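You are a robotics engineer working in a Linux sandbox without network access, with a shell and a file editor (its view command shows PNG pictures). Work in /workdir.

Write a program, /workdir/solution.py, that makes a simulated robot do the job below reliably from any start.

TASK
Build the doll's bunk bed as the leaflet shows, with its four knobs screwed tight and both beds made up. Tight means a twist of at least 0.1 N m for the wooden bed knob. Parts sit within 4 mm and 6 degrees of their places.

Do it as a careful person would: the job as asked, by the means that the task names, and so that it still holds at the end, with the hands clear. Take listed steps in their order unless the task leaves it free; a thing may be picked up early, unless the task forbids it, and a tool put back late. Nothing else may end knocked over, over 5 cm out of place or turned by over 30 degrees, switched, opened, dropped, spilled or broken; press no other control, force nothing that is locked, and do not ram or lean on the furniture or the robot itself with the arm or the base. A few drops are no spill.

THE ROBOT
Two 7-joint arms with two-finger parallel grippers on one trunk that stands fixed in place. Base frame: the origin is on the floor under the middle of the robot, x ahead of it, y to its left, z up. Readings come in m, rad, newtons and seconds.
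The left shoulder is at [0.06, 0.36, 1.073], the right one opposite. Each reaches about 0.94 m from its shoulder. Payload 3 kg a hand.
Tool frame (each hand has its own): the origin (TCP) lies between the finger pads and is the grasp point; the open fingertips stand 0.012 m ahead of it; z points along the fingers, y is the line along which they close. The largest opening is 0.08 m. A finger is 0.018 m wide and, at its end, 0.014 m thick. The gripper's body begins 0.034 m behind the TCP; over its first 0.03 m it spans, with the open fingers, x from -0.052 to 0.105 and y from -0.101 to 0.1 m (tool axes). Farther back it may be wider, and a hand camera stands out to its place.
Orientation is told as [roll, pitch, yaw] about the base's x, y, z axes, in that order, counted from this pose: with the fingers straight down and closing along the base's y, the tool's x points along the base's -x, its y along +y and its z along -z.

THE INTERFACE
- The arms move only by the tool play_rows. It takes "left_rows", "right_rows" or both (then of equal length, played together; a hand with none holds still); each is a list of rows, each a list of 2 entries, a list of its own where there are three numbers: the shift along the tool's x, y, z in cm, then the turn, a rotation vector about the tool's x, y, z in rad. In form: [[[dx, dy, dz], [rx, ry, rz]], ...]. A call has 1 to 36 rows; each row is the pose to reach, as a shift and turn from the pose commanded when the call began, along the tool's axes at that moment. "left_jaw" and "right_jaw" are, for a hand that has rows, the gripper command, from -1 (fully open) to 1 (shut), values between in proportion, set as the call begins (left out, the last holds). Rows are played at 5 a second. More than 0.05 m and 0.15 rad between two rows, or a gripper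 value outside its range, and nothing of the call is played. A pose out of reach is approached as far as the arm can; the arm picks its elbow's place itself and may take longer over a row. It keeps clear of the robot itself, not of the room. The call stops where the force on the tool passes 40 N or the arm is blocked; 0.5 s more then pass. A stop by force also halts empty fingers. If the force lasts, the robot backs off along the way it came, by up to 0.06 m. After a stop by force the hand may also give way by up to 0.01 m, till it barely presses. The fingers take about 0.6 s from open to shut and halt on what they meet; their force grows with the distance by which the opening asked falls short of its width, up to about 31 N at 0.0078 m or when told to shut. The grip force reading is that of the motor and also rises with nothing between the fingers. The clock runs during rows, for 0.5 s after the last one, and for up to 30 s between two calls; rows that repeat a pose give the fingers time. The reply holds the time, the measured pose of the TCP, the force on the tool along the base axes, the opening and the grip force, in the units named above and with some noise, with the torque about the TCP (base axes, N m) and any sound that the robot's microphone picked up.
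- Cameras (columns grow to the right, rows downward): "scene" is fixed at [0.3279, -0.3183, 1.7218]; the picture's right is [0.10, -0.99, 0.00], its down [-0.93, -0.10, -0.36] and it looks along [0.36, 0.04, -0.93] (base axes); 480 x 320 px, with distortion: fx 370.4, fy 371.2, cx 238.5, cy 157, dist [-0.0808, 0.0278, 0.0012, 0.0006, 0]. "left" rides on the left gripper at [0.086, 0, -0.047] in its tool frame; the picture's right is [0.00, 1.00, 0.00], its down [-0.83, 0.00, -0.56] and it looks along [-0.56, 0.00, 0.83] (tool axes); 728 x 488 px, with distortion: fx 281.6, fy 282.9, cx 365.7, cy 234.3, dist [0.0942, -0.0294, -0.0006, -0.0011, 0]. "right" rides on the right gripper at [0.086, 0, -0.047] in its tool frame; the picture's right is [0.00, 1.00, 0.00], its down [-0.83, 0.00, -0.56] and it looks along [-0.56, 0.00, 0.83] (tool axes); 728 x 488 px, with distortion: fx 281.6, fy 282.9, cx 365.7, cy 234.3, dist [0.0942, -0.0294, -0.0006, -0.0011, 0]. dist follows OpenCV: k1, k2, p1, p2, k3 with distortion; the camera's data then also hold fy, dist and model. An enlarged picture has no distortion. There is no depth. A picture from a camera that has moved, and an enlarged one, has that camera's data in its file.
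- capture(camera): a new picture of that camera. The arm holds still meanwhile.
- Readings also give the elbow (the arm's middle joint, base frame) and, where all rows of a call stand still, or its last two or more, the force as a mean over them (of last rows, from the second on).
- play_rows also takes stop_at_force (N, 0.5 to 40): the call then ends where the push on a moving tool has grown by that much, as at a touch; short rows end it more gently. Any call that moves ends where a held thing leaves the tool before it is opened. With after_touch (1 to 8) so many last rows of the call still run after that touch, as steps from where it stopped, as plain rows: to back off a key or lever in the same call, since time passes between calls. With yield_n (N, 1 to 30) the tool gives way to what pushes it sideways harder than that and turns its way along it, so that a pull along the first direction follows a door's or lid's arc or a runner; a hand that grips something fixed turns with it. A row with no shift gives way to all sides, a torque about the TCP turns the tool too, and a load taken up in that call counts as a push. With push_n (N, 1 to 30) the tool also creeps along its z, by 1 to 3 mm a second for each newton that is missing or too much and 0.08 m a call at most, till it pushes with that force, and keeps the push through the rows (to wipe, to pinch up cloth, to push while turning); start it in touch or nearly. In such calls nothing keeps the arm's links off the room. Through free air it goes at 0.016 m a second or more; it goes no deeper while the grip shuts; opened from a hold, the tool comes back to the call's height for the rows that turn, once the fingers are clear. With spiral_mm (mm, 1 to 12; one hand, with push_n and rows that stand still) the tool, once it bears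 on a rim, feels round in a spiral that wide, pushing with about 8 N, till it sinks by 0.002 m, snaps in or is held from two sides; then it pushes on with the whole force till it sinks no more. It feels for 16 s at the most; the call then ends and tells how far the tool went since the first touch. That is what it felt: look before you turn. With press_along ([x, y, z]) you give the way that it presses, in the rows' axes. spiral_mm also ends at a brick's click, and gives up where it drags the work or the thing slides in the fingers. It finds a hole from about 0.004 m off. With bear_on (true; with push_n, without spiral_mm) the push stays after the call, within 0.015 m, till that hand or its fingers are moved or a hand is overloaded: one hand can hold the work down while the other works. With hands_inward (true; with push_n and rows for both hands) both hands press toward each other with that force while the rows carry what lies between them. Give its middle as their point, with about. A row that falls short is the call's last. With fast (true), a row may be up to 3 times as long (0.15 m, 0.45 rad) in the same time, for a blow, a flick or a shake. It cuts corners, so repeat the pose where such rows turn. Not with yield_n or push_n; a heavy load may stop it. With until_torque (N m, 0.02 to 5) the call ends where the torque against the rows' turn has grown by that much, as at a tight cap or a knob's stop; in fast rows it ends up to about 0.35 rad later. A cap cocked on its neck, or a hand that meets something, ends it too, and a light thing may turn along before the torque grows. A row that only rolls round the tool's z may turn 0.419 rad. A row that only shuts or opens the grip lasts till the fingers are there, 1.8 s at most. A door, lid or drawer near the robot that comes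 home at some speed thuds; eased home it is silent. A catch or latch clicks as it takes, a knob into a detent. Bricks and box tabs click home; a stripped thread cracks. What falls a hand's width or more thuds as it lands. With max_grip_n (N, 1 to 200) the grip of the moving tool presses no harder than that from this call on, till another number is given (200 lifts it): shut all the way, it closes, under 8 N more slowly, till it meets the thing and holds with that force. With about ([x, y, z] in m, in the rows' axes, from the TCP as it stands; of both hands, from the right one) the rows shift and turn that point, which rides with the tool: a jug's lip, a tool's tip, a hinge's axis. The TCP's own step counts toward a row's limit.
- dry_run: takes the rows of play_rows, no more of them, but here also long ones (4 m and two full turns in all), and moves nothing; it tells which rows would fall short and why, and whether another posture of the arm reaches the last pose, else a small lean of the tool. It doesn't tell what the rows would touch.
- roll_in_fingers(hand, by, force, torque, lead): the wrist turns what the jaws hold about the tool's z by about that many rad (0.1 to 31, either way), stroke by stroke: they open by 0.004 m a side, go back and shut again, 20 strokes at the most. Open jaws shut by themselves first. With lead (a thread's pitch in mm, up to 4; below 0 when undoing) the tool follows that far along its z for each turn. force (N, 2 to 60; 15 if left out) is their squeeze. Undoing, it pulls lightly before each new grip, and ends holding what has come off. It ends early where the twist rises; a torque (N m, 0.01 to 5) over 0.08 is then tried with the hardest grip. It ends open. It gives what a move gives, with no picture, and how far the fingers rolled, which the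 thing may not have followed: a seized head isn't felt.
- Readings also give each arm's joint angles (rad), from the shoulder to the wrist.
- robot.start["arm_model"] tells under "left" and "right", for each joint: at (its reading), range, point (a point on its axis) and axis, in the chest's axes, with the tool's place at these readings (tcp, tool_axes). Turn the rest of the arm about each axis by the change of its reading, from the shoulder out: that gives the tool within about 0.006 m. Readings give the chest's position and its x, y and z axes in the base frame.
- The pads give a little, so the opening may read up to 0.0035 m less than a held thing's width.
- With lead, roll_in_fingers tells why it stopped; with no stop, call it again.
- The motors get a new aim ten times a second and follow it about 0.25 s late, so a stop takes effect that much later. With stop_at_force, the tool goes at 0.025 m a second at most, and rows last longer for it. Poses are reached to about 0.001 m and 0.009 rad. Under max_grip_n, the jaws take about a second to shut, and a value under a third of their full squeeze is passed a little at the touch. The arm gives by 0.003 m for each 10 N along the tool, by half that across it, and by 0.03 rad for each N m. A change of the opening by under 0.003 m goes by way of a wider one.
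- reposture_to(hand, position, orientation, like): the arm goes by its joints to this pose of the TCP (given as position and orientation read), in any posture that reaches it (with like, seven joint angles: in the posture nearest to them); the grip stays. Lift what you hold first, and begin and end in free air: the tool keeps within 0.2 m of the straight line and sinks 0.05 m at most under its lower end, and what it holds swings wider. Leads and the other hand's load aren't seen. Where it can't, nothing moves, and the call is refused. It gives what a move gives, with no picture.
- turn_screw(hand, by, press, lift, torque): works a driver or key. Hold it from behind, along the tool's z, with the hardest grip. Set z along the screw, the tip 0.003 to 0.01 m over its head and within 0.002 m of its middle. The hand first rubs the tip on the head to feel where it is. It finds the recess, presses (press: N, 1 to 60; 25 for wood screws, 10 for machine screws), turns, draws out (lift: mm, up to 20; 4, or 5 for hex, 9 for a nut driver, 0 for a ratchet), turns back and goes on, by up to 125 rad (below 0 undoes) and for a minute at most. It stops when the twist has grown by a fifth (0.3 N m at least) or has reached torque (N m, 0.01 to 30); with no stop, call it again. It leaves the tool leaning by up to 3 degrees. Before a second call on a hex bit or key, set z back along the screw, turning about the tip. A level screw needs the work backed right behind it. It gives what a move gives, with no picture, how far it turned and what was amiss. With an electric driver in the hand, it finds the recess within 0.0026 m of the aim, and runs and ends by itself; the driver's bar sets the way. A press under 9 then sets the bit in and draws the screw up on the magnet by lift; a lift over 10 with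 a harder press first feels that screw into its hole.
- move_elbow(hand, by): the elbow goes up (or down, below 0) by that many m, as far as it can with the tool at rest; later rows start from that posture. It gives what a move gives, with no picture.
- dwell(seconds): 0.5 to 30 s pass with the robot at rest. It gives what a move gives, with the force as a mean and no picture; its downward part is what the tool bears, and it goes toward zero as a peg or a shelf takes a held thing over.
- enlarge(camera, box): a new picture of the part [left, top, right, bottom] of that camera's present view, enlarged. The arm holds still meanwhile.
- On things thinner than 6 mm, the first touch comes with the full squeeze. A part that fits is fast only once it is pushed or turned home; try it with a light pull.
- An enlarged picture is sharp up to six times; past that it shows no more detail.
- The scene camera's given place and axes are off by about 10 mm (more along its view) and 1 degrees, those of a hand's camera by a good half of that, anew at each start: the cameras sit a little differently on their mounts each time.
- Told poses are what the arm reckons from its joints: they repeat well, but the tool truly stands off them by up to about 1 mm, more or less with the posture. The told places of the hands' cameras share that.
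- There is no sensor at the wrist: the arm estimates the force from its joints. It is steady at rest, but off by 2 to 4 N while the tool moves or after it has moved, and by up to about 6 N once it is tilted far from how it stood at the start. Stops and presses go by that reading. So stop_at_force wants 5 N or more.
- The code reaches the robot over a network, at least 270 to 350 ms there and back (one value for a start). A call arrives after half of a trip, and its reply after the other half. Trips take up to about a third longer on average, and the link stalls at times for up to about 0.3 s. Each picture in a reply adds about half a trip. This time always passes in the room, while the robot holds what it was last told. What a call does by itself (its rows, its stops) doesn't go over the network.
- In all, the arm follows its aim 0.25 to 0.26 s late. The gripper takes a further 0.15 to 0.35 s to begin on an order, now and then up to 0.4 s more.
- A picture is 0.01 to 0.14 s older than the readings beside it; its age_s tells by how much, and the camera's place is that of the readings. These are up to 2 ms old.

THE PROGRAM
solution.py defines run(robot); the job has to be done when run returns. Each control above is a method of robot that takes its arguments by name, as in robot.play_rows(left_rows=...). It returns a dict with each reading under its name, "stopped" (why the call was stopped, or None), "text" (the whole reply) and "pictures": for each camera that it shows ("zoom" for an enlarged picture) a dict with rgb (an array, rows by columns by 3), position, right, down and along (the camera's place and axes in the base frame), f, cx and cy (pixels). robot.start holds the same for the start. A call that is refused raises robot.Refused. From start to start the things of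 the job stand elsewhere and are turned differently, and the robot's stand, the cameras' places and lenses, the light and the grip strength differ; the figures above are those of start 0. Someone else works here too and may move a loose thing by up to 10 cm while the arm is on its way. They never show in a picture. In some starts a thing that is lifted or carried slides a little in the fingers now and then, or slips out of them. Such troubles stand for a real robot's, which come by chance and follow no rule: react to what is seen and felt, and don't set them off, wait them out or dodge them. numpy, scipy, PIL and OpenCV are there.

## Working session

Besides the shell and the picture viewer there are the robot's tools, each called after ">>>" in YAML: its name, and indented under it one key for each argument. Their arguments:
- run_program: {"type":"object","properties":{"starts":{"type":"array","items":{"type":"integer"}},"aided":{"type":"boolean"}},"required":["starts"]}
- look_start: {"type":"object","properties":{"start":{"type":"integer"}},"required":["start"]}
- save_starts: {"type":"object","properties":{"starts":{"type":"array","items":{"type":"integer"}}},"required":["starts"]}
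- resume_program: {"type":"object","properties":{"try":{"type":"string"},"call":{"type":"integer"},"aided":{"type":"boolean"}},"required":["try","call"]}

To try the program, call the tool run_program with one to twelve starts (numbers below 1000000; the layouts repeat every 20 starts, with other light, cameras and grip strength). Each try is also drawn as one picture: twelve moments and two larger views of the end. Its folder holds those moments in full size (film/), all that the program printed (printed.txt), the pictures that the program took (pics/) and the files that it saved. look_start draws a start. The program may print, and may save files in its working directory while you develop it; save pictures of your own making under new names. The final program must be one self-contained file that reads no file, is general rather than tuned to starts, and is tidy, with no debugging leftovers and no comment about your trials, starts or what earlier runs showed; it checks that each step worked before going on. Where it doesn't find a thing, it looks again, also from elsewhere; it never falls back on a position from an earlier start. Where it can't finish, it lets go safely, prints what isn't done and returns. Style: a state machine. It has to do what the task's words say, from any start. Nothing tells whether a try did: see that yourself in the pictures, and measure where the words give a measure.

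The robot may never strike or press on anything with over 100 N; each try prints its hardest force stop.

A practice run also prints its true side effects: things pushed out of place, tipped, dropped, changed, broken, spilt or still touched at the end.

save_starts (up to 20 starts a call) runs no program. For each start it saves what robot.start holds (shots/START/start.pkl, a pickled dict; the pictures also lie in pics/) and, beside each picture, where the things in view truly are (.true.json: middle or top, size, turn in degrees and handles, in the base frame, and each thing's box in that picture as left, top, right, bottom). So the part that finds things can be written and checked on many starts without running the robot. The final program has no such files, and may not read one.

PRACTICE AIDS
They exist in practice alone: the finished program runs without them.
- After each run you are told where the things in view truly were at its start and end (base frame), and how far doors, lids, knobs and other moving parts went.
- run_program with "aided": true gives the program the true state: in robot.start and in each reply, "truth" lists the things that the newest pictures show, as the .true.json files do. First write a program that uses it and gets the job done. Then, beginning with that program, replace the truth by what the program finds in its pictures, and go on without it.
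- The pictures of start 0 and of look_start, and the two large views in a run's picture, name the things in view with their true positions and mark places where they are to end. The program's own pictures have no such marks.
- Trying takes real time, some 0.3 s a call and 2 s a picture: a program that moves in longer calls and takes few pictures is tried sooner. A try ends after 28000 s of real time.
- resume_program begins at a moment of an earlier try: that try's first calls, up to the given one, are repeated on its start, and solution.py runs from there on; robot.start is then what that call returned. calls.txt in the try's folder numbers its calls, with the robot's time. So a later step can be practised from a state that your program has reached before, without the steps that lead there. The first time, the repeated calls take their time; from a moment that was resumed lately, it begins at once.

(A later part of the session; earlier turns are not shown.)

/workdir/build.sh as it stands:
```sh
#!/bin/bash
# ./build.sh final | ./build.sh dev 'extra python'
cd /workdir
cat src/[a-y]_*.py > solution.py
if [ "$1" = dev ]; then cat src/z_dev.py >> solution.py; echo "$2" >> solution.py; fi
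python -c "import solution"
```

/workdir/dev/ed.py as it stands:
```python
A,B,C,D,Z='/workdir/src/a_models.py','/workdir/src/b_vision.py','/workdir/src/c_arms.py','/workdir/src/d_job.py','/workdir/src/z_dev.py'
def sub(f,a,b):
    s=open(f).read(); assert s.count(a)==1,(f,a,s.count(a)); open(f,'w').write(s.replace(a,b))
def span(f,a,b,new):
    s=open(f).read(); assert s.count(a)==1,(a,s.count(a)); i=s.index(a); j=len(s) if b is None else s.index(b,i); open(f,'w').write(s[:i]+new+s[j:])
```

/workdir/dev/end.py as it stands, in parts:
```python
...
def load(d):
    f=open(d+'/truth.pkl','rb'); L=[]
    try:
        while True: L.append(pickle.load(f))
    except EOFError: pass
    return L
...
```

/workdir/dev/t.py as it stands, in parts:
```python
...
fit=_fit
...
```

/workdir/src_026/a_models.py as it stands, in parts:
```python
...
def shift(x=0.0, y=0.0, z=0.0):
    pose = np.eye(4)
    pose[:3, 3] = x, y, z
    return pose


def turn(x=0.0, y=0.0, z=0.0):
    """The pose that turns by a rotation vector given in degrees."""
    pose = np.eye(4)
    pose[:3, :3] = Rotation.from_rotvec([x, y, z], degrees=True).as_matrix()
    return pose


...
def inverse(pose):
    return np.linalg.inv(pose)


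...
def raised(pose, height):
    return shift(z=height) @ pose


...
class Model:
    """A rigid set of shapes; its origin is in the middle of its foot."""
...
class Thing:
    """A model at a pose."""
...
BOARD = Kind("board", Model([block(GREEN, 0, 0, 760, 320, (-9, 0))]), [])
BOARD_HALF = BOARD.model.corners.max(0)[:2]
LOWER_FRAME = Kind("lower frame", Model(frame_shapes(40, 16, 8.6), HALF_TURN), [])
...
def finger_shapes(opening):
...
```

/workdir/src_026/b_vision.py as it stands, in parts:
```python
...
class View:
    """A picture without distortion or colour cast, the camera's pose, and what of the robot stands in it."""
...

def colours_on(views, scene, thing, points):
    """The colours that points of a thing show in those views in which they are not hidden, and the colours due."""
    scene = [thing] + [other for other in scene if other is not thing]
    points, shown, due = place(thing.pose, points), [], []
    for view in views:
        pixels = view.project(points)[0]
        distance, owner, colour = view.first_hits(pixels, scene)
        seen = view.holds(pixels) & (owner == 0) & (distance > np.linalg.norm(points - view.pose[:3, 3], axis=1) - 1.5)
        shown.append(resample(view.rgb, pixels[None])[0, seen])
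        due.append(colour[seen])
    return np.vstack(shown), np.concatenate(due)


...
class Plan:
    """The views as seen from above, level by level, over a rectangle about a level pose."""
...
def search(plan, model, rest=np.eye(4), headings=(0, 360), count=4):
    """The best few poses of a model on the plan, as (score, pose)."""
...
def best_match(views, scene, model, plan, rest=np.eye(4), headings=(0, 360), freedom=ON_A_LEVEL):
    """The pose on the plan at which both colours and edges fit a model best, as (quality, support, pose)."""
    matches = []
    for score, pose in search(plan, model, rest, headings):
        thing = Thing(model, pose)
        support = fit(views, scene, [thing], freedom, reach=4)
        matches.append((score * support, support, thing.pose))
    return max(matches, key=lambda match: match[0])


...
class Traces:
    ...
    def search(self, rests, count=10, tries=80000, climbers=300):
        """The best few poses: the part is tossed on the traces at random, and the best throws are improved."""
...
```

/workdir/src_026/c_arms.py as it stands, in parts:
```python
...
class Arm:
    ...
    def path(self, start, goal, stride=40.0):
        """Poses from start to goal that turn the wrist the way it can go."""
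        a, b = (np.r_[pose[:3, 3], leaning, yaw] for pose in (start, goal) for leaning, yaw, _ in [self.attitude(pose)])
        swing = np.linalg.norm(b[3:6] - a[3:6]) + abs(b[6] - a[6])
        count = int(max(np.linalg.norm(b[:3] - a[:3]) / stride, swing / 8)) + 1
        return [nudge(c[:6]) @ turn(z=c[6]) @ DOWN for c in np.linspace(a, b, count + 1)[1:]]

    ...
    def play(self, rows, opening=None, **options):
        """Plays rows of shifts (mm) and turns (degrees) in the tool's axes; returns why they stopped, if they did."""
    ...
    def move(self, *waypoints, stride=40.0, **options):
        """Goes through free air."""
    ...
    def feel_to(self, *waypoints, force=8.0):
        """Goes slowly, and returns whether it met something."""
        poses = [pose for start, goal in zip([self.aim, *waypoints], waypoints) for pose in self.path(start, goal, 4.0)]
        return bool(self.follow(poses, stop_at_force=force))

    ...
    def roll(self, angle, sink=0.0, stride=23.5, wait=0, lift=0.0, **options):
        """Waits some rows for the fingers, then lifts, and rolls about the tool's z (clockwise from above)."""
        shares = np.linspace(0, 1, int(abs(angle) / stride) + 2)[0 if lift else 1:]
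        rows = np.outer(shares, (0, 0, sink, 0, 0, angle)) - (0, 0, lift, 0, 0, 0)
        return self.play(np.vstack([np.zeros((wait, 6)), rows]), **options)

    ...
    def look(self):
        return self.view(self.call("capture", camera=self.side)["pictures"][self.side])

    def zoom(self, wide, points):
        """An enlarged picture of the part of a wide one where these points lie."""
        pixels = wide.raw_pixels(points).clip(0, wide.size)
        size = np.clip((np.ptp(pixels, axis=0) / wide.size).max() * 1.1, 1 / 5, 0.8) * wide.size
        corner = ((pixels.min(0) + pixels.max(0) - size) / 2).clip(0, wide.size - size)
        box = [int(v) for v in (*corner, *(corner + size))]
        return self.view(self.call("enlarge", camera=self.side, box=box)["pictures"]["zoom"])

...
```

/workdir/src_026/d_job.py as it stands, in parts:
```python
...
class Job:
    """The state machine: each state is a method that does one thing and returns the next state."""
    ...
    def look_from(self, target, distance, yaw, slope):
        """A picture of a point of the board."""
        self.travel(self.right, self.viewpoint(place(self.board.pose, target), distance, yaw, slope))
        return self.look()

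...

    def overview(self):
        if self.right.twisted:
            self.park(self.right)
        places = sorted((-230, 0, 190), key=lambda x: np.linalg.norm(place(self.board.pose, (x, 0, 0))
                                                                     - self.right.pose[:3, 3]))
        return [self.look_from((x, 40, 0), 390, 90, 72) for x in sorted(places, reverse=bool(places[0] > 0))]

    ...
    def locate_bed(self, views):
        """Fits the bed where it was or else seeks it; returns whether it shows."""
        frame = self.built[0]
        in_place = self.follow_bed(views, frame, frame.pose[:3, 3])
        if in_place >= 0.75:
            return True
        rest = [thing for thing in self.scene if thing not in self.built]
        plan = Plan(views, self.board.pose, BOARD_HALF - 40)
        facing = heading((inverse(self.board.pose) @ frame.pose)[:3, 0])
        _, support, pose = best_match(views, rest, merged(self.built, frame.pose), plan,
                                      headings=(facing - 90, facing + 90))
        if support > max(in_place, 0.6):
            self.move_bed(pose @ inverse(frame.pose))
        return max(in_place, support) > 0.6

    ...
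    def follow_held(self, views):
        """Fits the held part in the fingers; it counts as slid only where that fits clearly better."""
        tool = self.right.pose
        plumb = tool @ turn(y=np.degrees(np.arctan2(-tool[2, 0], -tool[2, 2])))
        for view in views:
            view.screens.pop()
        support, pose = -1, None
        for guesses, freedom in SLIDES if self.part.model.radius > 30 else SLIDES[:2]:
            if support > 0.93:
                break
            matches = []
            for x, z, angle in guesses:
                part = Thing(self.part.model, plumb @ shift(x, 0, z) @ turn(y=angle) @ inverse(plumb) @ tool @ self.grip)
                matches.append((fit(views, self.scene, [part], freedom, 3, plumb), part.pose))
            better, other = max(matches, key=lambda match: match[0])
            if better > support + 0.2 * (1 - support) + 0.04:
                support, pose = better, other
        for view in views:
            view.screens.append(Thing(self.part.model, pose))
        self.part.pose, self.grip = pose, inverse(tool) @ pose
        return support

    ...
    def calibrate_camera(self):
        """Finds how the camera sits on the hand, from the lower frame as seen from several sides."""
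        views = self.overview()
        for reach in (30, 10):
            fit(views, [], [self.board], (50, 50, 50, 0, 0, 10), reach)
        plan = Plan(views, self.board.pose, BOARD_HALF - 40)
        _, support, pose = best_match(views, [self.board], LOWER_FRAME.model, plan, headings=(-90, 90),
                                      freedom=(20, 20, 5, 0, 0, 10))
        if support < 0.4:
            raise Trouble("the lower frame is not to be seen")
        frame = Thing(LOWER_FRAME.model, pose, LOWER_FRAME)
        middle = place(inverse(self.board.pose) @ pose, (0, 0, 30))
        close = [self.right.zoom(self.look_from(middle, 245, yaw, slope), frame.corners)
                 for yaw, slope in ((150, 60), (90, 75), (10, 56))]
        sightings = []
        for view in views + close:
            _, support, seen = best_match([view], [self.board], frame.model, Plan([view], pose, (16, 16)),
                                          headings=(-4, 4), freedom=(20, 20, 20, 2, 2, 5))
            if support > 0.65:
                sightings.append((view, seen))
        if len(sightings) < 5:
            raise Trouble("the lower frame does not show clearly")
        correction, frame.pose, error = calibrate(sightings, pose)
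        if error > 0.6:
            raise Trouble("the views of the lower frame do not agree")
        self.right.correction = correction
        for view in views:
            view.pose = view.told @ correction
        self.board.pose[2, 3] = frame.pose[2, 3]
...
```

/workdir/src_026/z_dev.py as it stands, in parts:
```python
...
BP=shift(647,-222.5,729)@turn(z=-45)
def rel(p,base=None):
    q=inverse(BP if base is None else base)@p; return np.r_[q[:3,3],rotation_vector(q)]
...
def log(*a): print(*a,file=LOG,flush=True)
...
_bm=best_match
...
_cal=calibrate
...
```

```bash
cd /workdir; python dev/sh.py m1 3 026_start84:3 026_start84:5 026_start84:7 026_start79:3 026_start79:5 026_start79:7; cat dev/sh.py; grep -h -m2 "calibrate_camera board" runs/02*/log.txt | awk 'NR%2==1' | cut -c40-140 | sort -k2 | awk '{print}' | head -70
```

```text
# sh.py out cols run:n ...   raw pictures (turned upright)
import sys,pickle,cv2,numpy as np,os
ims=[]
for a in sys.argv[3:]:
    run,n=a.split(':'); j=n.endswith('j'); n=int(n.rstrip('j'))
    if j: im=cv2.imread(f'/workdir/runs/{run}/v{n:03d}.jpg')
    else: im=cv2.imdecode(pickle.load(open(f'/workdir/runs/{run}/v{n:03d}.pkl','rb'))['pic']['rgb'],1)[::-1,::-1,::-1]
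    im=cv2.resize(np.ascontiguousarray(im),(728,488)); cv2.putText(im,a,(5,18),0,0.6,(0,255,255),1); ims.append(im)
c=int(sys.argv[2])
while len(ims)%c: ims.append(ims[0]*0)
cv2.imwrite(f'/workdir/pics/{sys.argv[1]}.png',np.vstack([np.hstack(ims[i:i+c]) for i in range(0,len(ims),c)]))
, 7] sup 0.59 [ 34.4  31.4 -42.    0.    0.   -0.2] moved [26.9 -0.7 -8.   0.   0.  -0.2]
, 7] sup 0.67 [ 1.1 -4.8  1.7  0.   0.   0.7] moved [ -6.3 -15.8  20.7   0.    0.    0.7]
, 7] sup 0.67 [-3.4 -1.4 -8.6  0.   0.  -0.5] moved [-32.1 -12.3  10.4   0.    0.   -0.5]
, 7] sup 0.69 [  8.4 -14.3  -0.6   0.    0.    0.3] moved [ -9.6 -14.7  33.4   0.    0.    0.3]
, 7] sup 0.70 [-2.9  4.  -2.2  0.   0.   0.7] moved [-10.3  -7.   16.8   0.    0.    0.7]
, 7] sup 0.73 [-0.2  9.1 -4.7  0.   0.   0.1] moved [  3.  -12.4  14.3   0.    0.    0.1]
, 7] sup 0.74 [  8.8  -2.6 -11.    0.    0.   -0.1] moved [12.  -2.9  8.   0.   0.  -0.1]
, 7] sup 0.77 [  1.2   3.9 -13.6   0.    0.   -0.5] moved [-38.  -17.7  20.4   0.    0.   -0.5]
, 7] sup 0.77 [11.2  0.2  1.   0.   0.  -0.1] moved [  3.8 -10.7  20.    0.    0.   -0.1]
, 7] sup 0.78 [ 2.3 -3.7 -3.2  0.   0.  -0.6] moved [ -5.1 -14.6  30.8   0.    0.   -0.6]
, 7] sup 0.79 [1.4 3.7 3.9 0.  0.  0.5] moved [-7.2 13.4  7.9  0.   0.   5.5]
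, 7] sup 0.81 [-3.4 -3.8 -4.1  0.   0.   0.2] moved [-10.8 -14.7  14.9   0.    0.    0.2]
, 7] sup 0.81 [-5.1  1.3 -0.1  0.   0.  -0.2] moved [-12.5  -9.6  18.9   0.    0.   -0.2]
, 7] sup 0.81 [-6.6  0.7  5.4  0.   0.  -0. ] moved [-14.  -10.3   9.4   0.    0.   -0. ]
, 7] sup 0.82 [ -2.   -1.9 -13.    0.    0.    0.2] moved [ 11.8 -12.9   6.    0.    0.    0.2]
, 7] sup 0.83 [ -2.3   5.4 -16.1   0.    0.   -0.2] moved [  0.9 -16.1   2.9   0.    0.   -0.2]
, 7] sup 0.83 [ 0.6  1.7  5.   0.   0.  -0.6] moved [14.4 -9.3  9.   0.   0.  -0.6]
, 7] sup 0.83 [-5.3  6.  -6.6  0.   0.   0.3] moved [-23.3 -15.6  27.4   0.    0.    0.3]
, 7] sup 0.84 [-9.  -6.3  3.7  0.   0.   0.1] moved [-16.4 -17.2  22.7   0.    0.    0.1]
, 7] sup 0.86 [ 2.2 -2.2 -1.5  0.   0.  -0.5] moved [ -5.2 -13.1  17.5   0.    0.   -0.5]
, 7] sup 0.86 [ 8.6 -4.1 -0.   0.   0.  -0.4] moved [-9.5 -4.5 19.   0.   0.  -0.4]
, 7] sup 0.86 [-3.4  6.1 -5.6  0.   0.  -0.1] moved [-10.4  -5.8  13.4   0.    0.    4.9]
, 7] sup 0.86 [-5.5  5.8  1.4  0.   0.   0.1] moved [-13.   -5.1   5.4   0.    0.    0.1]
, 7] sup 0.86 [2.3 1.3 2.8 0.  0.  0. ] moved [-5.1 -9.6 21.8  0.   0.   0. ]
, 7] sup 0.87 [ -1.5   3.1 -11.9   0.    0.   -0.2] moved [-19.5 -18.4  22.1   0.    0.   -0.2]
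, 7] sup 0.87 [ -3.1   0.7 -12.4   0.    0.   -0.4] moved [ 0.   0.4  6.6  0.   0.  -0.4]
, 7] sup 0.87 [ 1.6 -4.5 -9.5  0.   0.  -0.1] moved [ -5.8 -15.5  24.5   0.    0.   -0.1]
, 7] sup 0.87 [ 5.1 -5.7  5.   0.   0.   0.2] moved [ -2.4 -16.7   9.    0.    0.    0.2]
, 7] sup 0.87 [-4.6 -5.   4.8  0.   0.   0.1] moved [-1.  -5.5  8.8  0.   0.   5.1]
, 7] sup 0.88 [ 3.1 -0.9 -1.9  0.   0.   0.2] moved [ -4.4 -11.9  17.1   0.    0.    0.2]
, 7] sup 0.88 [-1.9  2.   8.2  0.   0.  -0.1] moved [-9.3 -8.9 12.2  0.   0.  -0.1]
, 7] sup 0.88 [-3.7 -0.2  4.6  0.   0.  -0.3] moved [-21.8 -21.7  23.6   0.    0.   -0.3]
, 7] sup 0.89 [ 0.3 -1.3  0.   0.   0.  -0.5] moved [ 14.1 -12.3  19.    0.    0.   -0.5]
, 7] sup 0.89 [ 7.9  1.4 -0.9  0.   0.   0.1] moved [ 0.5 -9.6 18.1  0.   0.   0.1]
, 7] sup 0.89 [-0.8  1.8  0.2  0.   0.  -0.3] moved [ -8.2 -30.3  19.2   0.    0.   -0.3]
, 7] sup 0.89 [-1.1  0.1  0.3  0.   0.   0. ] moved [ 25.  -19.3   4.3   0.    0.    5. ]
, 7] sup 0.89 [-8.   3.8  0.8  0.   0.   0.1] moved [-15.5  -7.2   4.8   0.    0.    0.1]
, 7] sup 0.90 [ 0.7  2.7 -3.   0.   0.  -0.2] moved [-6.7 -8.3 16.   0.   0.  -0.2]
, 7] sup 0.90 [ 2.8  5.1 -1.1  0.   0.   0.3] moved [-4.6 -5.9 17.9  0.   0.   0.3]
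, 7] sup 0.90 [ 3.  -3.5 -7.5  0.   0.   0.3] moved [-15.   -3.9  26.5   0.    0.    0.3]
, 7] sup 0.90 [ 3.2  0.7 -4.6  0.   0.   0. ] moved [ -4.2 -10.3  -0.6   0.    0.    0. ]
, 7] sup 0.90 [-0.9 -2.1 -0.6  0.   0.  -0.2] moved [ 2.3 -2.5  3.4  0.   0.  -0.2]
, 7] sup 0.90 [-1.3  0.1  6.1  0.   0.  -0.1] moved [ -8.7 -10.9  10.1   0.    0.   -0.1]
, 7] sup 0.90 [-3.9 -5.5 -0.6  0.   0.  -0. ] moved [-0.7 -5.9 18.4  0.   0.  -0. ]
, 7] sup 0.91 [  6.    1.1 -12.5   0.    0.    0. ] moved [-1.4 -9.9  6.5  0.   0.   0. ]
, 7] sup 0.91 [ -3.1   1.4 -10.1   0.    0.    0.2] moved [-10.5  11.7   8.9   0.    0.    0.2]
, 7] sup 0.91 [ -5.7 -10.4 -10.5   0.    0.   -0. ] moved [ 18.7 -10.7   8.5   0.    0.   -0. ]
, 7] sup 0.91 [ 1.2 -1.4 -3.9  0.   0.   0.2] moved [-27.5 -12.3  15.1   0.    0.    0.2]
, 7] sup 0.91 [-0.6  3.3 -2.4  0.   0.   0.1] moved [-8.  -7.7 16.6  0.   0.   0.1]
, 7] sup 0.91 [-0.9  5.6  1.2  0.   0.  -0. ] moved [-8.3 -5.4  5.2  0.   0.  -0. ]
, 7] sup 0.91 [-0.9 -1.5  6.4  0.   0.  -0.1] moved [12.9  8.8 10.4  0.   0.  -0.1]
, 7] sup 0.91 [-7.2  2.7 -2.7  0.   0.  -0. ] moved [-4.   2.3  1.3  0.   0.  -0. ]
, 7] sup 0.92 [ 0.3  2.6 -0.3  0.   0.  -0.1] moved [-17.7   2.3  18.7   0.    0.   -0.1]
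, 7] sup 0.92 [ 3.7 -5.2  7.3  0.   0.   0.1] moved [ -3.7 -16.1  26.3   0.    0.    0.1]
, 7] sup 0.92 [-0.6 -1.2 -1.6  0.   0.   0.2] moved [ -8.1 -12.2  17.4   0.    0.    0.2]
, 7] sup 0.92 [-1.3 -1.8  0.5  0.   0.   0. ] moved [ -8.7 -12.8  19.5   0.    0.    0. ]
, 7] sup 0.92 [-2.4  2.3  2.5  0.   0.   0.1] moved [-20.4   1.9   6.5   0.    0.    0.1]
, 7] sup 0.92 [-4.8  1.8  8.8  0.   0.   0. ] moved [-12.2  -9.2  12.8   0.    0.    0. ]
, 7] sup 0.93 [ -0.7 -12.6   5.4   0.    0.    0. ] moved [  2.5 -13.   24.4   0.    0.    0. ]
```

View /workdir/pics/m1.png

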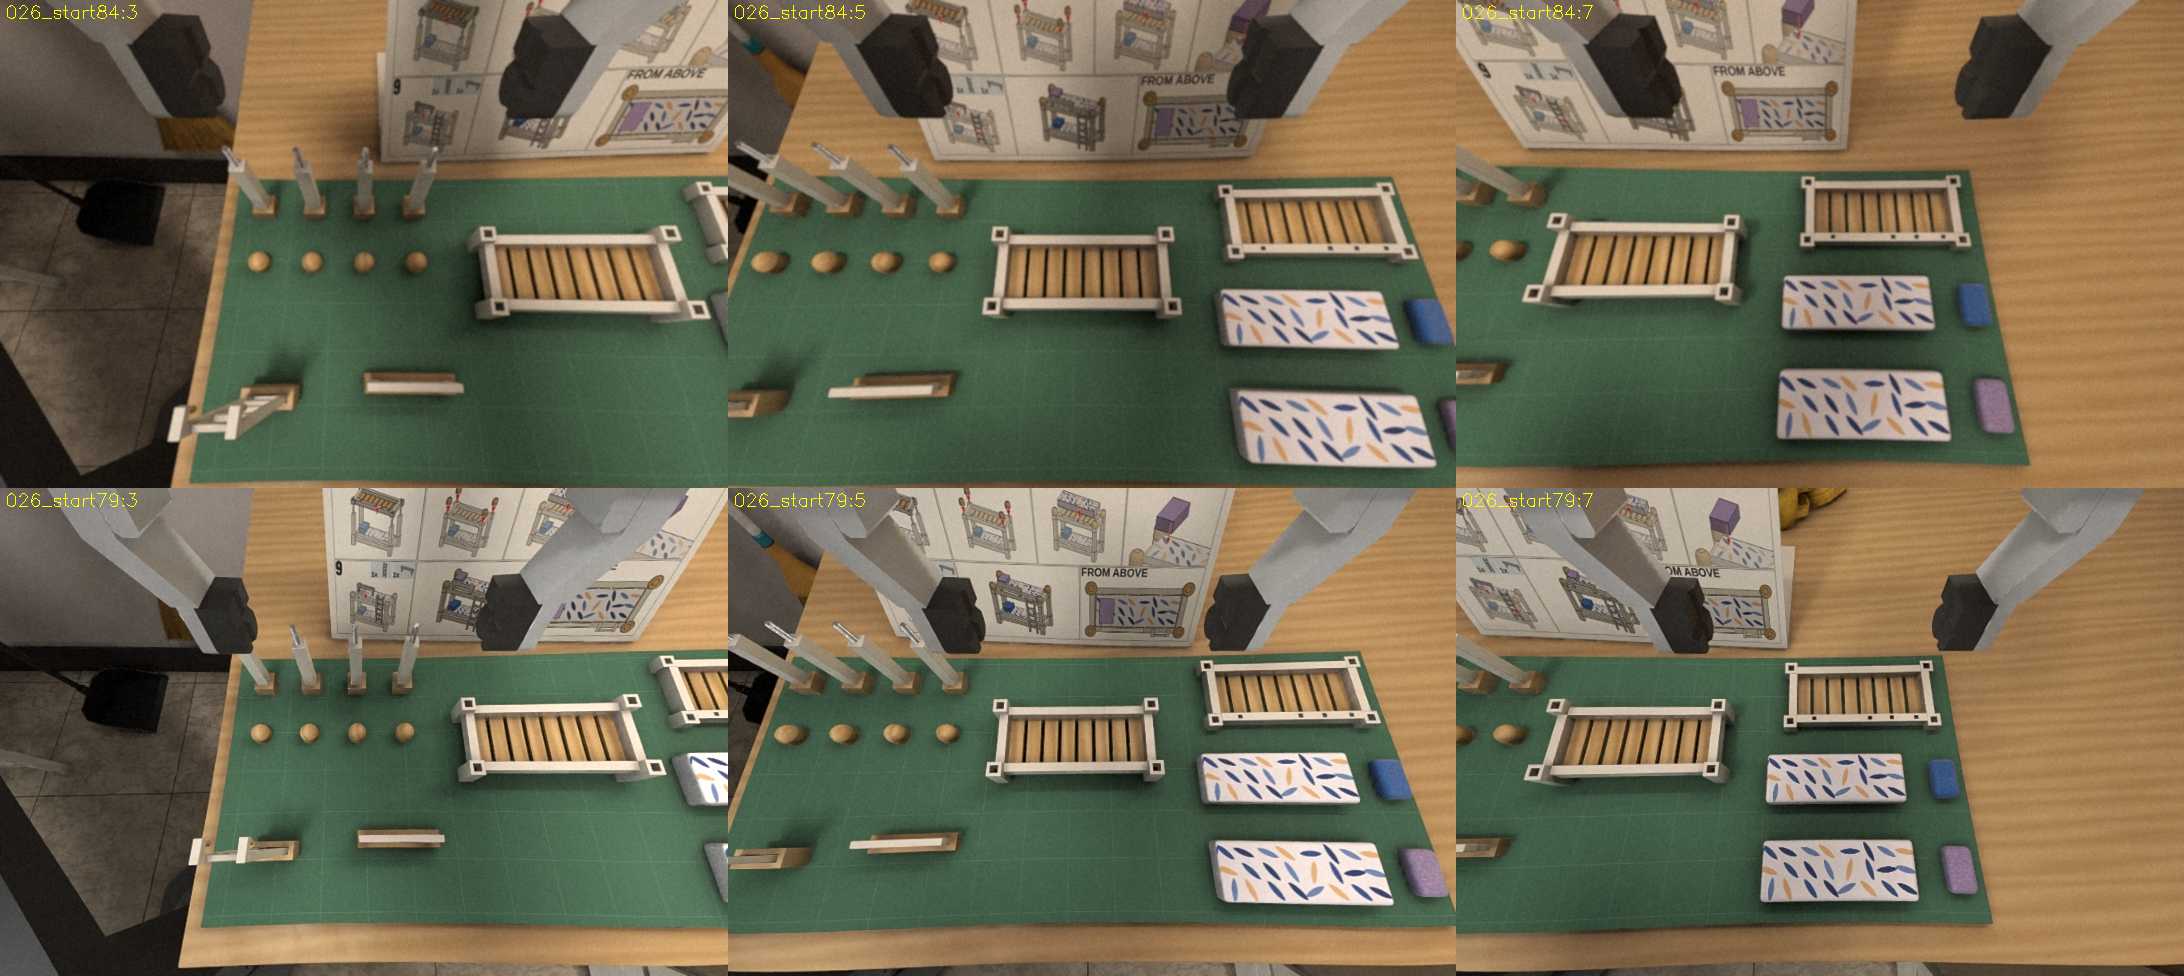

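```bash
cd /workdir; cat > dev/c1.py <<'E'
exec(open('/workdir/dev/t.py').read())
def raw(run,n):
    d=pickle.load(open(f'/workdir/runs/{run}/v{n:03d}.pkl','rb')); p=dict(d['pic']); p['rgb']=cv2.imdecode(p['rgb'],1)
    v=View(p,np.eye(4),1.0,[Thing(Model(finger_shapes(d['opening'])),d['tool'])]); v.n=n; return v
if __name__=='__main__':
    v=raw('026_start79',7); pose=BP@shift(2.7,27.4,-6.5)@turn(z=0.4); board=Thing(BOARD.model,BP@shift(3,-3.5,-7.5))
    for score,p in search(Plan([v],pose,(16,16)),LOWER_FRAME.model,np.eye(4),(-4,4)):
        t=Thing(LOWER_FRAME.model,p); s=fit([v],[board],[t],(20,20,20,2,2,5),reach=4); print(round(score,2),rel(p),round(s,2),rel(t.pose))
    for reach in (4,8):
        t=Thing(LOWER_FRAME.model,pose); s=fit([v],[board],[t],(20,20,20,2,2,5),reach=reach); print('direct',round(s,2),rel(t.pose))
E
python dev/c1.py; grep -h -A8 -m1 "match lower frame" runs/02*/log.txt | grep match | awk '{print $5}' | sort | uniq -c | tr -s ' ' | tr '\n' ';'
```

```text
0.55 [-5.29 25.34 -6.5   0.    0.   -1.55] 0.96 [ 0.82 26.05 -9.33 -0.65  0.38  0.53]
0.42 [18.7  27.51 -6.5   0.    0.    2.56] 0.62 [ 20.65  26.78 -10.81  -0.46   0.47   0.53]
0.0 [-13.19  11.29  -6.5    0.     0.    -3.6 ] 0.66 [-20.7   26.37 -10.46  -0.48   0.39   0.45]
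0.0 [-13.19  11.29  -6.5    0.     0.    -3.6 ] 0.66 [-20.7   26.37 -10.46  -0.48   0.39   0.45]
direct 0.96 [ 0.83 26.05 -9.32 -0.66  0.37  0.54]
direct 0.96 [ 0.85 26.04 -9.29 -0.65  0.37  0.53]
 1 0.3; 1 0.55; 1 0.61; 2 0.67; 1 0.73; 1 0.78; 1 0.81; 1 0.82; 1 0.83; 2 0.85; 2 0.86; 5 0.87; 5 0.88; 7 0.89; 14 0.9; 34 0.91; 28 0.92; 46 0.93; 35 0.94; 31 0.95; 44 0.96; 54 0.97; 29 0.98; 3 0.99;
```

```bash
cd /workdir; cat > dev/c2.py <<'E'
exec(open('/workdir/dev/c1.py').read().split("if __name__")[0])
import re
half=int(sys.argv[1]); rng=np.random.default_rng(half)
runs=[os.path.basename(d) for d in sorted(glob.glob('/workdir/runs/02[0356]_*')) if os.path.exists(d+'/v007.pkl')][half::2]
for run in runs:
    views=[raw(run,n) for n in (3,5,7)]; out=[]; t0=time.time()
    for k in range(3):
        init=BP@shift(*rng.uniform(-30,30,2),rng.uniform(-50,20))@turn(z=rng.uniform(-5,5)); res=[]
        for dz in (0,-25,25,50):
            b=Thing(BOARD.model,raised(init,dz))
            for reach in (30,10): s=fit(views,[],[b],(50,50,50,0,0,10),reach)
            res.append((s,b.pose))
        s,p=max(res,key=lambda r:r[0]); out.append('%.2f %s first %.2f %d'%(s,rel(p)[:3].round(),res[0][0],rel(res[0][1])[2]))
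    print(run[-7:],' | '.join(out),flush=True)
E
(python dev/c2.py 0 > /tmp/c0 & python dev/c2.py 1 > /tmp/c1; wait); cat /tmp/c0 /tmp/c1
```

```text
start40 0.84 [ -2.   5. -16.] first 0.83 -16 | 0.83 [ -2.   5. -16.] first 0.83 -16 | 0.83 [ -2.   5. -16.] first 0.83 -16
start42 0.89 [-1.  2.  0.] first 0.89 0 | 0.89 [-1.  2.  0.] first 0.89 0 | 0.89 [-1.  2.  0.] first 0.89 0
start44 0.92 [ 0.  3. -0.] first 0.92 0 | 0.92 [ 0.  3. -0.] first 0.92 0 | 0.92 [ 0.  3. -0.] first 0.92 0
start46 0.91 [-1.  3. -2.] first 0.91 -2 | 0.91 [-1.  3. -2.] first 0.91 -2 | 0.91 [-1.  3. -2.] first 0.91 -2
start48 0.87 [ 2. -5. -9.] first 0.87 -9 | 0.87 [ 2. -5. -9.] first 0.87 -9 | 0.87 [ 2. -5. -9.] first 0.87 -9
start50 0.83 [-5.  6. -7.] first 0.83 -6 | 0.83 [-5.  6. -7.] first 0.83 -6 | 0.83 [-5.  6. -7.] first 0.83 -6
start52 0.93 [ -1. -13.   5.] first 0.38 -7 | 0.93 [ -1. -13.   5.] first 0.47 5 | 0.93 [ -1. -13.   5.] first 0.93 5
start54 0.88 [ 3. -1. -2.] first 0.88 -1 | 0.88 [ 3. -1. -2.] first 0.88 -1 | 0.88 [ 3. -1. -2.] first 0.88 -1
start56 0.87 [-3.  6. -6.] first 0.87 -5 | 0.87 [-3.  6. -6.] first 0.87 -5 | 0.87 [-3.  6. -6.] first 0.87 -5
start58 0.78 [1. 4. 4.] first 0.78 3 | 0.78 [1. 4. 4.] first 0.78 3 | 0.78 [1. 4. 4.] first 0.78 3
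start60 0.91 [ 1. -1. -4.] first 0.91 -3 | 0.91 [ 1. -1. -4.] first 0.91 -3 | 0.91 [ 1. -1. -4.] first 0.91 -3
start62 0.87 [ -1.   3. -12.] first 0.87 -11 | 0.87 [ -1.   3. -12.] first 0.87 -11 | 0.87 [ -1.   3. -12.] first 0.87 -11
start64 0.87 [ 5. -6.  5.] first 0.87 4 | 0.87 [ 5. -6.  5.] first 0.87 4 | 0.87 [ 5. -6.  5.] first 0.87 4
start66 0.90 [ 1.  3. -3.] first 0.90 -2 | 0.90 [ 1.  3. -3.] first 0.90 -2 | 0.90 [ 1.  3. -3.] first 0.90 -2
start68 0.91 [-1. -1.  6.] first 0.91 6 | 0.91 [-1. -1.  6.] first 0.91 6 | 0.91 [-1. -1.  6.] first 0.91 6
start70 0.86 [ 2. -2. -1.] first 0.86 -1 | 0.86 [ 2. -2. -1.] first 0.86 -1 | 0.86 [ 2. -2. -1.] first 0.86 -1
start72 0.91 [-5.  2.  9.] first 0.91 8 | 0.91 [-5.  2.  9.] first 0.91 8 | 0.91 [-5.  2.  9.] first 0.91 8
start74 0.78 [ 2. -4. -3.] first 0.78 -3 | 0.78 [ 2. -4. -3.] first 0.78 -3 | 0.78 [ 2. -4. -3.] first 0.78 -3
start76 0.89 [ 8.  1. -1.] first 0.89 0 | 0.89 [ 8.  1. -1.] first 0.89 0 | 0.89 [ 8.  1. -1.] first 0.89 0
start78 0.69 [  8. -14.  -1.] first 0.69 0 | 0.69 [  8. -14.  -1.] first 0.68 0 | 0.69 [  8. -14.  -1.] first 0.68 0
start80 0.65 [-3. -1. -9.] first 0.65 -8 | 0.65 [-3. -1. -9.] first 0.65 -8 | 0.65 [-3. -1. -9.] first 0.65 -8
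start82 0.87 [-5. -5.  5.] first 0.87 4 | 0.87 [-5. -5.  5.] first 0.87 4 | 0.87 [-5. -5.  5.] first 0.87 4
start84 0.87 [ 0. -3. 14.] first 0.87 13 | 0.87 [ 0. -3. 14.] first 0.87 13 | 0.87 [ 0. -3. 14.] first 0.87 13
start86 0.91 [  6.   1. -12.] first 0.91 -12 | 0.91 [  6.   1. -12.] first 0.91 -12 | 0.91 [  6.   1. -12.] first 0.91 -12
start41 0.83 [1. 2. 5.] first 0.83 5 | 0.83 [1. 2. 5.] first 0.83 5 | 0.83 [1. 2. 5.] first 0.83 5
start43 0.92 [-2.  2.  2.] first 0.92 2 | 0.92 [-2.  2.  2.] first 0.92 2 | 0.92 [-2.  2.  2.] first 0.92 2
start45 0.92 [-1. -2.  0.] first 0.92 0 | 0.92 [-1. -2.  0.] first 0.92 0 | 0.92 [-1. -2.  0.] first 0.92 0
start47 0.86 [2. 1. 3.] first 0.86 2 | 0.86 [2. 1. 3.] first 0.86 2 | 0.86 [2. 1. 3.] first 0.86 2
start49 0.86 [-6.  6.  1.] first 0.86 1 | 0.86 [-6.  6.  1.] first 0.86 1 | 0.86 [-6.  6.  1.] first 0.86 1
start51 0.89 [ 0. -1.  0.] first 0.89 0 | 0.89 [ 0. -1.  0.] first 0.89 0 | 0.89 [ 0. -1.  0.] first 0.89 0
start53 0.91 [-7.  3. -3.] first 0.91 -2 | 0.91 [-7.  3. -3.] first 0.91 -2 | 0.91 [-7.  3. -3.] first 0.91 -2
start55 0.81 [-5.  1. -0.] first 0.81 0 | 0.81 [-5.  1. -0.] first 0.81 0 | 0.81 [-5.  1. -0.] first 0.81 0
start57 0.81 [-3. -4. -4.] first 0.81 -4 | 0.81 [-3. -4. -4.] first 0.81 -4 | 0.81 [-3. -4. -4.] first 0.81 -4
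start59 0.70 [-3.  4. -2.] first 0.70 -2 | 0.70 [-3.  4. -2.] first 0.70 -2 | 0.70 [-3.  4. -2.] first 0.70 -2
start61 0.88 [-2.  2.  8.] first 0.88 8 | 0.88 [-2.  2.  8.] first 0.88 8 | 0.88 [-2.  2.  8.] first 0.88 8
start63 0.88 [-4. -0.  5.] first 0.88 4 | 0.88 [-4. -0.  5.] first 0.88 4 | 0.88 [-4. -0.  5.] first 0.88 4
start65 0.76 [11.  0.  1.] first 0.76 1 | 0.76 [11.  0.  1.] first 0.76 1 | 0.76 [11.  0.  1.] first 0.76 1
start67 0.75 [  9.  -3. -11.] first 0.75 -10 | 0.75 [  9.  -3. -11.] first 0.75 -10 | 0.75 [  9.  -3. -11.] first 0.75 -10
start69 0.82 [ -2.  -2. -13.] first 0.82 -13 | 0.82 [ -2.  -2. -13.] first 0.82 -13 | 0.82 [ -2.  -2. -13.] first 0.82 -13
start71 0.91 [ -3.   1. -10.] first 0.91 -10 | 0.91 [ -3.   1. -10.] first 0.91 -10 | 0.91 [ -3.   1. -10.] first 0.91 -10
start73 0.78 [  1.   4. -14.] first 0.78 -13 | 0.78 [  1.   4. -14.] first 0.78 -13 | 0.78 [  1.   4. -14.] first 0.78 -13
start75 0.90 [ 3.  1. -5.] first 0.90 -4 | 0.90 [ 3.  1. -5.] first 0.90 -4 | 0.90 [ 3.  1. -5.] first 0.90 -4
start77 0.92 [ 4. -5.  7.] first 0.92 7 | 0.92 [ 4. -5.  7.] first 0.63 -36 | 0.92 [ 4. -5.  7.] first 0.92 7
start79 0.90 [ 3. -4. -7.] first 0.90 -7 | 0.90 [ 3. -4. -7.] first 0.90 -7 | 0.90 [ 3. -4. -7.] first 0.90 -7
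start81 0.87 [ -3.   1. -12.] first 0.87 -12 | 0.87 [ -3.   1. -12.] first 0.87 -12 | 0.87 [ -3.   1. -12.] first 0.87 -12
start83 0.81 [-7.  1.  5.] first 0.81 5 | 0.81 [-7.  1.  5.] first 0.81 5 | 0.81 [-7.  1.  5.] first 0.81 5
start85 0.90 [ 3.  5. -1.] first 0.65 -34 | 0.90 [ 3.  5. -1.] first 0.90 -1 | 0.90 [ 3.  5. -1.] first 0.90 -1
start87 0.89 [-8.  4.  1.] first 0.89 0 | 0.89 [-8.  4.  1.] first 0.89 0 | 0.89 [-8.  4.  1.] first 0.89 0
```

```bash
cd /workdir; cat > /tmp/e2.py <<'E'
exec(open('/workdir/dev/ed.py').read())
sub(B,'''def colours_on(views''','''def best_fit(views, scene, model, guesses, *options):
    """The best of the fits of a model from several first guesses, as (support, pose)."""
    things = [Thing(model, guess) for guess in guesses]
    supports = [fit(views, scene, [thing], *options) for thing in things]
    return max(supports), things[np.argmax(supports)].pose


def colours_on(views''')
span(D,"            matches = []\n            for x, z, angle in guesses:","            if better > support + 0.2",'''            slid = [plumb @ shift(x, 0, z) @ turn(y=angle) @ inverse(plumb) @ tool @ self.grip for x, z, angle in guesses]
            better, other = best_fit(views, self.scene, self.part.model, slid, freedom, 3, plumb)
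''')
span(D,"        views = self.overview()\n        for reach in (30, 10):","        plan = Plan(views, self.board.pose, BOARD_HALF - 40)\n        _, support, pose = best_match(views, [self.board]",'''        veer = (0, 15, -15)[self.tries % 3]
        views = self.overview(veer)
        levels = [raised(self.board.pose, height) for height in (-25, 0, 25, 50)]
        _, self.board.pose = best_fit(views, [], BOARD.model, levels, (50, 50, 50, 0, 0, 10), 30)
''')
span(D,"        close = [self.right.zoom(self.look_from(middle, 245","        if len(sightings) < 5:",'''        close = [self.right.zoom(self.look_from(middle, 245, yaw + veer, slope), frame.corners)
                 for yaw, slope in ((150, 60), (90, 75), (10, 56))]
        guesses = [pose @ shift(x, y) for x in (-12, 0, 12) for y in (-10, 0, 10)]
        sightings = []
        for view in views + close:
            support, seen = best_fit([view], [self.board], frame.model, guesses, (20, 20, 20, 2, 2, 5), 5)
            if support > 0.77:
                sightings.append((view, seen))
''')
sub(D,"    def overview(self):","    def overview(self, veer=0):")
sub(D,"self.look_from((x, 40, 0), 390, 90, 72)","self.look_from((x, 40, 0), 390, 90 + veer, 72)")
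E
python /tmp/e2.py; cat > dev/c3.py <<'E'
exec(open('/workdir/dev/c1.py').read().split("if __name__")[0])
import re
half=int(sys.argv[1]); rng=np.random.default_rng(half)
runs=[os.path.basename(d) for d in sorted(glob.glob('/workdir/runs/02[0356]_*')+glob.glob('/workdir/runs/019_*')) if os.path.exists(d+'/v007.pkl')][half::2]
for run in runs:
    views=[raw(run,n) for n in (3,5,7)]; t0=time.time(); T=open(f'/workdir/runs/{run}/log.txt').read()
    init=BP@shift(*rng.uniform(-30,30,2),rng.uniform(-40,0))@turn(z=rng.uniform(-5,5))
    sb,bp=best_fit(views,[],BOARD.model,[raised(init,h) for h in (-25,0,25,50)],(50,50,50,0,0,10),30); board=Thing(BOARD.model,bp)
    _,s,pose=_bm(views,[board],LOWER_FRAME.model,Plan(views,bp,BOARD_HALF-40),headings=(-90,90),freedom=(20,20,5,0,0,10))
    if 'start84' not in run: views+=[raw(run,n) for n in (10,13,16)]
    guesses=[pose@shift(x,y) for x in(-12,0,12) for y in(-10,0,10)]
    S=[best_fit([v],[board],LOWER_FRAME.model,guesses,(20,20,20,2,2,5),5) for v in views]
    c,fp,err=_cal([(v,p) for v,(su,p) in zip(views,S) if su>0.77],pose)
    old=re.findall(r'calibrate \[(.*?)\] \[.*?\] (\S+)',T); old=[o for o in old if float(o[1])<0.6]
    d=rel(c,np.eye(4))-np.array(old[0][0].split(),float) if old else np.zeros(6)
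    print(run[-7:],'%.2f z%d %.2f'%(sb,rel(bp)[2],s),' '.join('%.2f'%x[0] for x in S),'err %.2f'%err,old and old[0][1],'d %.1f %.2f'%(np.abs(d[:3]).max(),np.abs(d[3:]).max()),'%.0fs'%(time.time()-t0),flush=True)
E
(python dev/c3.py 0 > /tmp/c0 & python dev/c3.py 1 > /tmp/c1; wait); cat /tmp/c0 /tmp/c1
```

```text
start26 0.84 z-7 0.88 0.92 0.90 0.90 0.97 0.95 0.97 err 0.12 0.12 d 0.2 0.08 8s
start28 0.87 z-10 0.93 0.97 0.94 0.97 0.99 0.98 0.98 err 0.14 0.14 d 0.0 0.05 9s
start30 0.84 z-1 0.88 0.94 0.92 0.93 0.96 0.92 0.95 err 0.11 0.11 d 0.1 0.04 10s
start32 0.75 z-14 0.88 0.96 0.95 0.96 0.98 0.99 0.98 err 0.13 0.13 d 0.0 0.04 10s
start34 0.92 z3 0.93 0.95 0.93 0.92 0.98 0.97 0.98 err 0.14 0.14 d 0.0 0.04 10s
start38 0.75 z-1 0.86 0.91 0.90 0.89 0.94 0.95 0.97 err 0.13 0.13 d 0.0 0.04 10s
start40 0.83 z-16 0.87 0.93 0.92 0.88 0.97 0.95 0.97 err 0.13 0.13 d 0.1 0.02 9s
start42 0.89 z0 0.90 0.97 0.94 0.92 0.97 0.97 0.98 err 0.14 0.14 d 0.0 0.03 11s
start44 0.92 z0 0.95 0.96 0.93 0.97 0.98 0.96 0.98 err 0.13 0.12 d 0.0 0.04 10s
start46 0.91 z-2 0.94 0.97 0.93 0.95 0.97 0.97 0.98 err 0.13 0.13 d 0.1 0.04 11s
start48 0.87 z-9 0.92 0.94 0.93 0.91 0.97 0.95 0.98 err 0.16 0.15 d 0.6 0.14 11s
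start50 0.83 z-6 0.89 0.95 0.93 0.93 0.97 0.97 0.97 err 0.18 0.18 d 0.1 0.03 9s
start52 0.93 z5 0.96 0.97 0.95 0.97 0.99 0.98 0.98 err 0.18 0.18 d 0.0 0.04 10s
start54 0.89 z-1 0.92 0.95 0.94 0.91 0.98 0.97 0.98 err 0.14 0.14 d 0.0 0.02 10s
start56 0.86 z-5 0.92 0.93 0.93 0.94 0.97 0.96 0.98 err 0.16 0.16 d 0.0 0.03 10s
start58 0.79 z3 0.89 0.96 0.94 0.98 0.98 0.98 0.98 err 0.14 0.14 d 0.0 0.03 9s
start60 0.91 z-3 0.92 0.95 0.91 0.94 0.98 0.97 0.97 err 0.14 0.14 d 0.0 0.05 10s
start62 0.87 z-11 0.91 0.96 0.93 0.92 0.98 0.96 0.98 err 0.13 0.13 d 0.0 0.05 13s
start64 0.87 z5 0.90 0.91 0.92 0.90 0.96 0.93 0.95 err 0.13 0.13 d 0.0 0.05 10s
start66 0.90 z-2 0.91 0.94 0.93 0.93 0.97 0.96 0.98 err 0.12 0.12 d 0.0 0.04 12s
start68 0.91 z6 0.92 0.95 0.93 0.92 0.97 0.94 0.98 err 0.14 0.14 d 0.0 0.04 13s
start70 0.86 z-1 0.89 0.94 0.92 0.92 0.98 0.97 0.98 err 0.13 0.13 d 0.0 0.03 10s
start72 0.92 z8 0.93 0.92 0.91 0.94 0.97 0.97 0.98 err 0.13 0.13 d 0.0 0.03 12s
start74 0.78 z-3 0.85 0.94 0.92 0.91 0.98 0.96 0.98 err 0.15 0.15 d 0.0 0.04 10s
start76 0.89 z0 0.92 0.95 0.94 0.94 0.98 0.96 0.97 err 0.13 0.13 d 0.0 0.04 11s
start78 0.69 z0 0.78 0.95 0.94 0.95 0.98 0.96 0.98 err 0.15 0.13 d 0.5 0.10 11s
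start80 0.67 z-8 0.73 0.94 0.90 0.91 0.98 0.95 0.97 err 0.12 0.12 d 0.0 0.05 11s
start82 0.87 z4 0.91 0.94 0.94 0.97 0.98 0.98 0.98 err 0.15 0.15 d 0.0 0.04 9s
start84 0.87 z13 0.92 0.93 0.92 0.91 err 0.12 [] d 0.0 0.00 4s
start86 0.91 z-12 0.93 0.94 0.94 0.92 0.98 0.97 0.97 err 0.12 0.12 d 0.0 0.05 9s
start27 0.89 z0 0.91 0.95 0.92 0.91 0.97 0.96 0.98 err 0.14 0.14 d 0.1 0.03 8s
start29 0.74 z2 0.83 0.96 0.94 0.92 0.98 0.98 0.98 err 0.14 0.14 d 0.1 0.04 9s
start31 0.89 z-8 0.93 0.96 0.94 0.94 0.97 0.97 0.99 err 0.14 0.13 d 0.5 0.07 11s
start33 0.83 z4 0.86 0.94 0.92 0.92 0.97 0.95 0.98 err 0.17 0.17 d 0.0 0.02 9s
start35 0.91 z-3 0.92 0.92 0.91 0.91 0.97 0.94 0.97 err 0.13 0.12 d 0.0 0.03 10s
start39 0.91 z0 0.93 0.94 0.94 0.92 0.98 0.97 0.97 err 0.13 0.13 d 0.0 0.04 11s
start41 0.83 z5 0.88 0.94 0.91 0.91 0.97 0.96 0.98 err 0.13 0.13 d 0.0 0.04 9s
start43 0.92 z2 0.95 0.97 0.94 0.97 0.98 0.98 0.97 err 0.15 0.15 d 0.0 0.05 10s
start45 0.92 z0 0.91 0.93 0.90 0.91 0.93 0.92 0.94 err 0.12 0.12 d 0.0 0.04 13s
start47 0.86 z2 0.94 0.97 0.95 0.95 0.96 0.97 0.98 err 0.14 0.14 d 0.0 0.04 11s
start49 0.86 z1 0.86 0.93 0.89 0.87 0.94 0.94 0.97 err 0.12 0.12 d 0.1 0.04 12s
start51 0.89 z0 0.88 0.94 0.93 0.90 0.96 0.96 0.97 err 0.14 0.14 d 0.0 0.02 9s
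start53 0.91 z-2 0.91 0.93 0.90 0.90 0.95 0.97 0.96 err 0.11 0.11 d 0.0 0.04 9s
start55 0.81 z0 0.87 0.97 0.95 0.96 0.97 0.95 0.98 err 0.13 0.13 d 0.1 0.04 10s
start57 0.81 z-4 0.90 0.92 0.91 0.92 0.98 0.96 0.98 err 0.13 0.13 d 0.0 0.04 10s
start59 0.70 z-2 0.82 0.93 0.90 0.93 0.97 0.96 0.98 err 0.16 0.16 d 0.0 0.03 9s
start61 0.88 z8 0.94 0.95 0.93 0.94 0.97 0.98 0.97 err 0.16 0.15 d 0.0 0.04 10s
start63 0.88 z4 0.91 0.97 0.93 0.94 0.98 0.96 0.98 err 0.14 0.14 d 0.0 0.04 11s
start65 0.77 z0 0.85 0.95 0.93 0.94 0.97 0.96 0.98 err 0.12 0.12 d 0.2 0.08 11s
start67 0.75 z-10 0.86 0.91 0.90 0.90 0.97 0.95 0.97 err 0.15 0.15 d 0.0 0.04 11s
start69 0.82 z-12 0.88 0.91 0.90 0.88 0.97 0.96 0.98 err 0.14 0.14 d 0.0 0.05 9s
start71 0.91 z-10 0.95 0.96 0.95 0.96 0.98 0.98 0.97 err 0.15 0.15 d 0.1 0.05 10s
start73 0.77 z-13 0.89 0.95 0.94 0.96 0.98 0.97 0.98 err 0.14 0.14 d 0.0 0.02 10s
start75 0.90 z-4 0.91 0.95 0.91 0.91 0.98 0.97 0.97 err 0.12 0.12 d 0.0 0.05 11s
start77 0.92 z7 0.94 0.97 0.93 0.98 0.99 0.97 0.98 err 0.14 0.14 d 0.0 0.04 9s
start79 0.90 z-7 0.92 0.96 0.95 0.96 0.97 0.97 0.98 err 0.14 0.14 d 1.1 0.05 10s
start81 0.87 z-12 0.92 0.97 0.93 0.94 0.98 0.97 0.98 err 0.14 0.14 d 0.0 0.03 10s
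start83 0.81 z5 0.86 0.93 0.91 0.91 0.97 0.95 0.98 err 0.12 0.12 d 0.0 0.04 10s
start85 0.90 z-1 0.91 0.93 0.92 0.94 0.97 0.97 0.98 err 0.12 0.13 d 0.0 0.04 10s
start87 0.89 z0 0.91 0.93 0.90 0.91 0.96 0.96 0.97 err 0.17 0.17 d 0.0 0.04 9s
```

```bash
cd /workdir; cat > dev/x6.py <<'E'
def tell(job,label):
    v=job.look(); T=DEV['truth']; T=T['things'] if isinstance(T,dict) else T; arm=job.right; out=[]
    for name in ('upper','post','knob'):
        C=[x for x in T if name in x['name'] and 'centre' in x]
        if C:
            x=min(C,key=lambda x:np.linalg.norm(1000*np.array(x['centre'][:2])-arm.pose[:2,3])); out.append((name,round(1000*x['centre'][2]-729,1),x.get('tilt')))
    print(label,'v',v.n,'tool',rel(arm.pose)[2].round(1),out,arm.readings['right_ft_force'])
def recover(self):
    arm=self.right; tell(self,'start'); home=arm.pose
    arm.move(raised(home,6),stride=2); tell(self,'lifted 6')
    arm.feel_to(raised(home,-1),force=6); tell(self,'back')
    arm.roll(-14,-1.5,stride=5); arm.move(raised(arm.pose,5),stride=2); tell(self,'back 14, lifted')
    arm.feel_to(raised(arm.pose,-8),force=6); tell(self,'back')
    arm.roll(-20,-1.5,stride=5); arm.move(raised(arm.pose,5),stride=2); tell(self,'back 34, lifted')
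    arm.feel_to(raised(arm.pose,-8),force=6); tell(self,'back')
    arm.roll(-30,-1.5,stride=5); arm.play([(0,0,-2,0,0,0),(0,0,-5,0,0,0)]); tell(self,'back 64, lifted')
Job.recover=recover
E
./build.sh dev "$(printf "RESUME='/workdir/runs/026_start79/s217_recover.pkl'\n"; cat dev/x6.py)"; sed -n 215,219p runs/026_start79/calls.txt | cut -c1-150
```

```text
215 491.3 s capture
216 494.1 s play_rows
217 497.0 s play_rows
218 498.9 s play_rows
219 499.9 s play_rows
```

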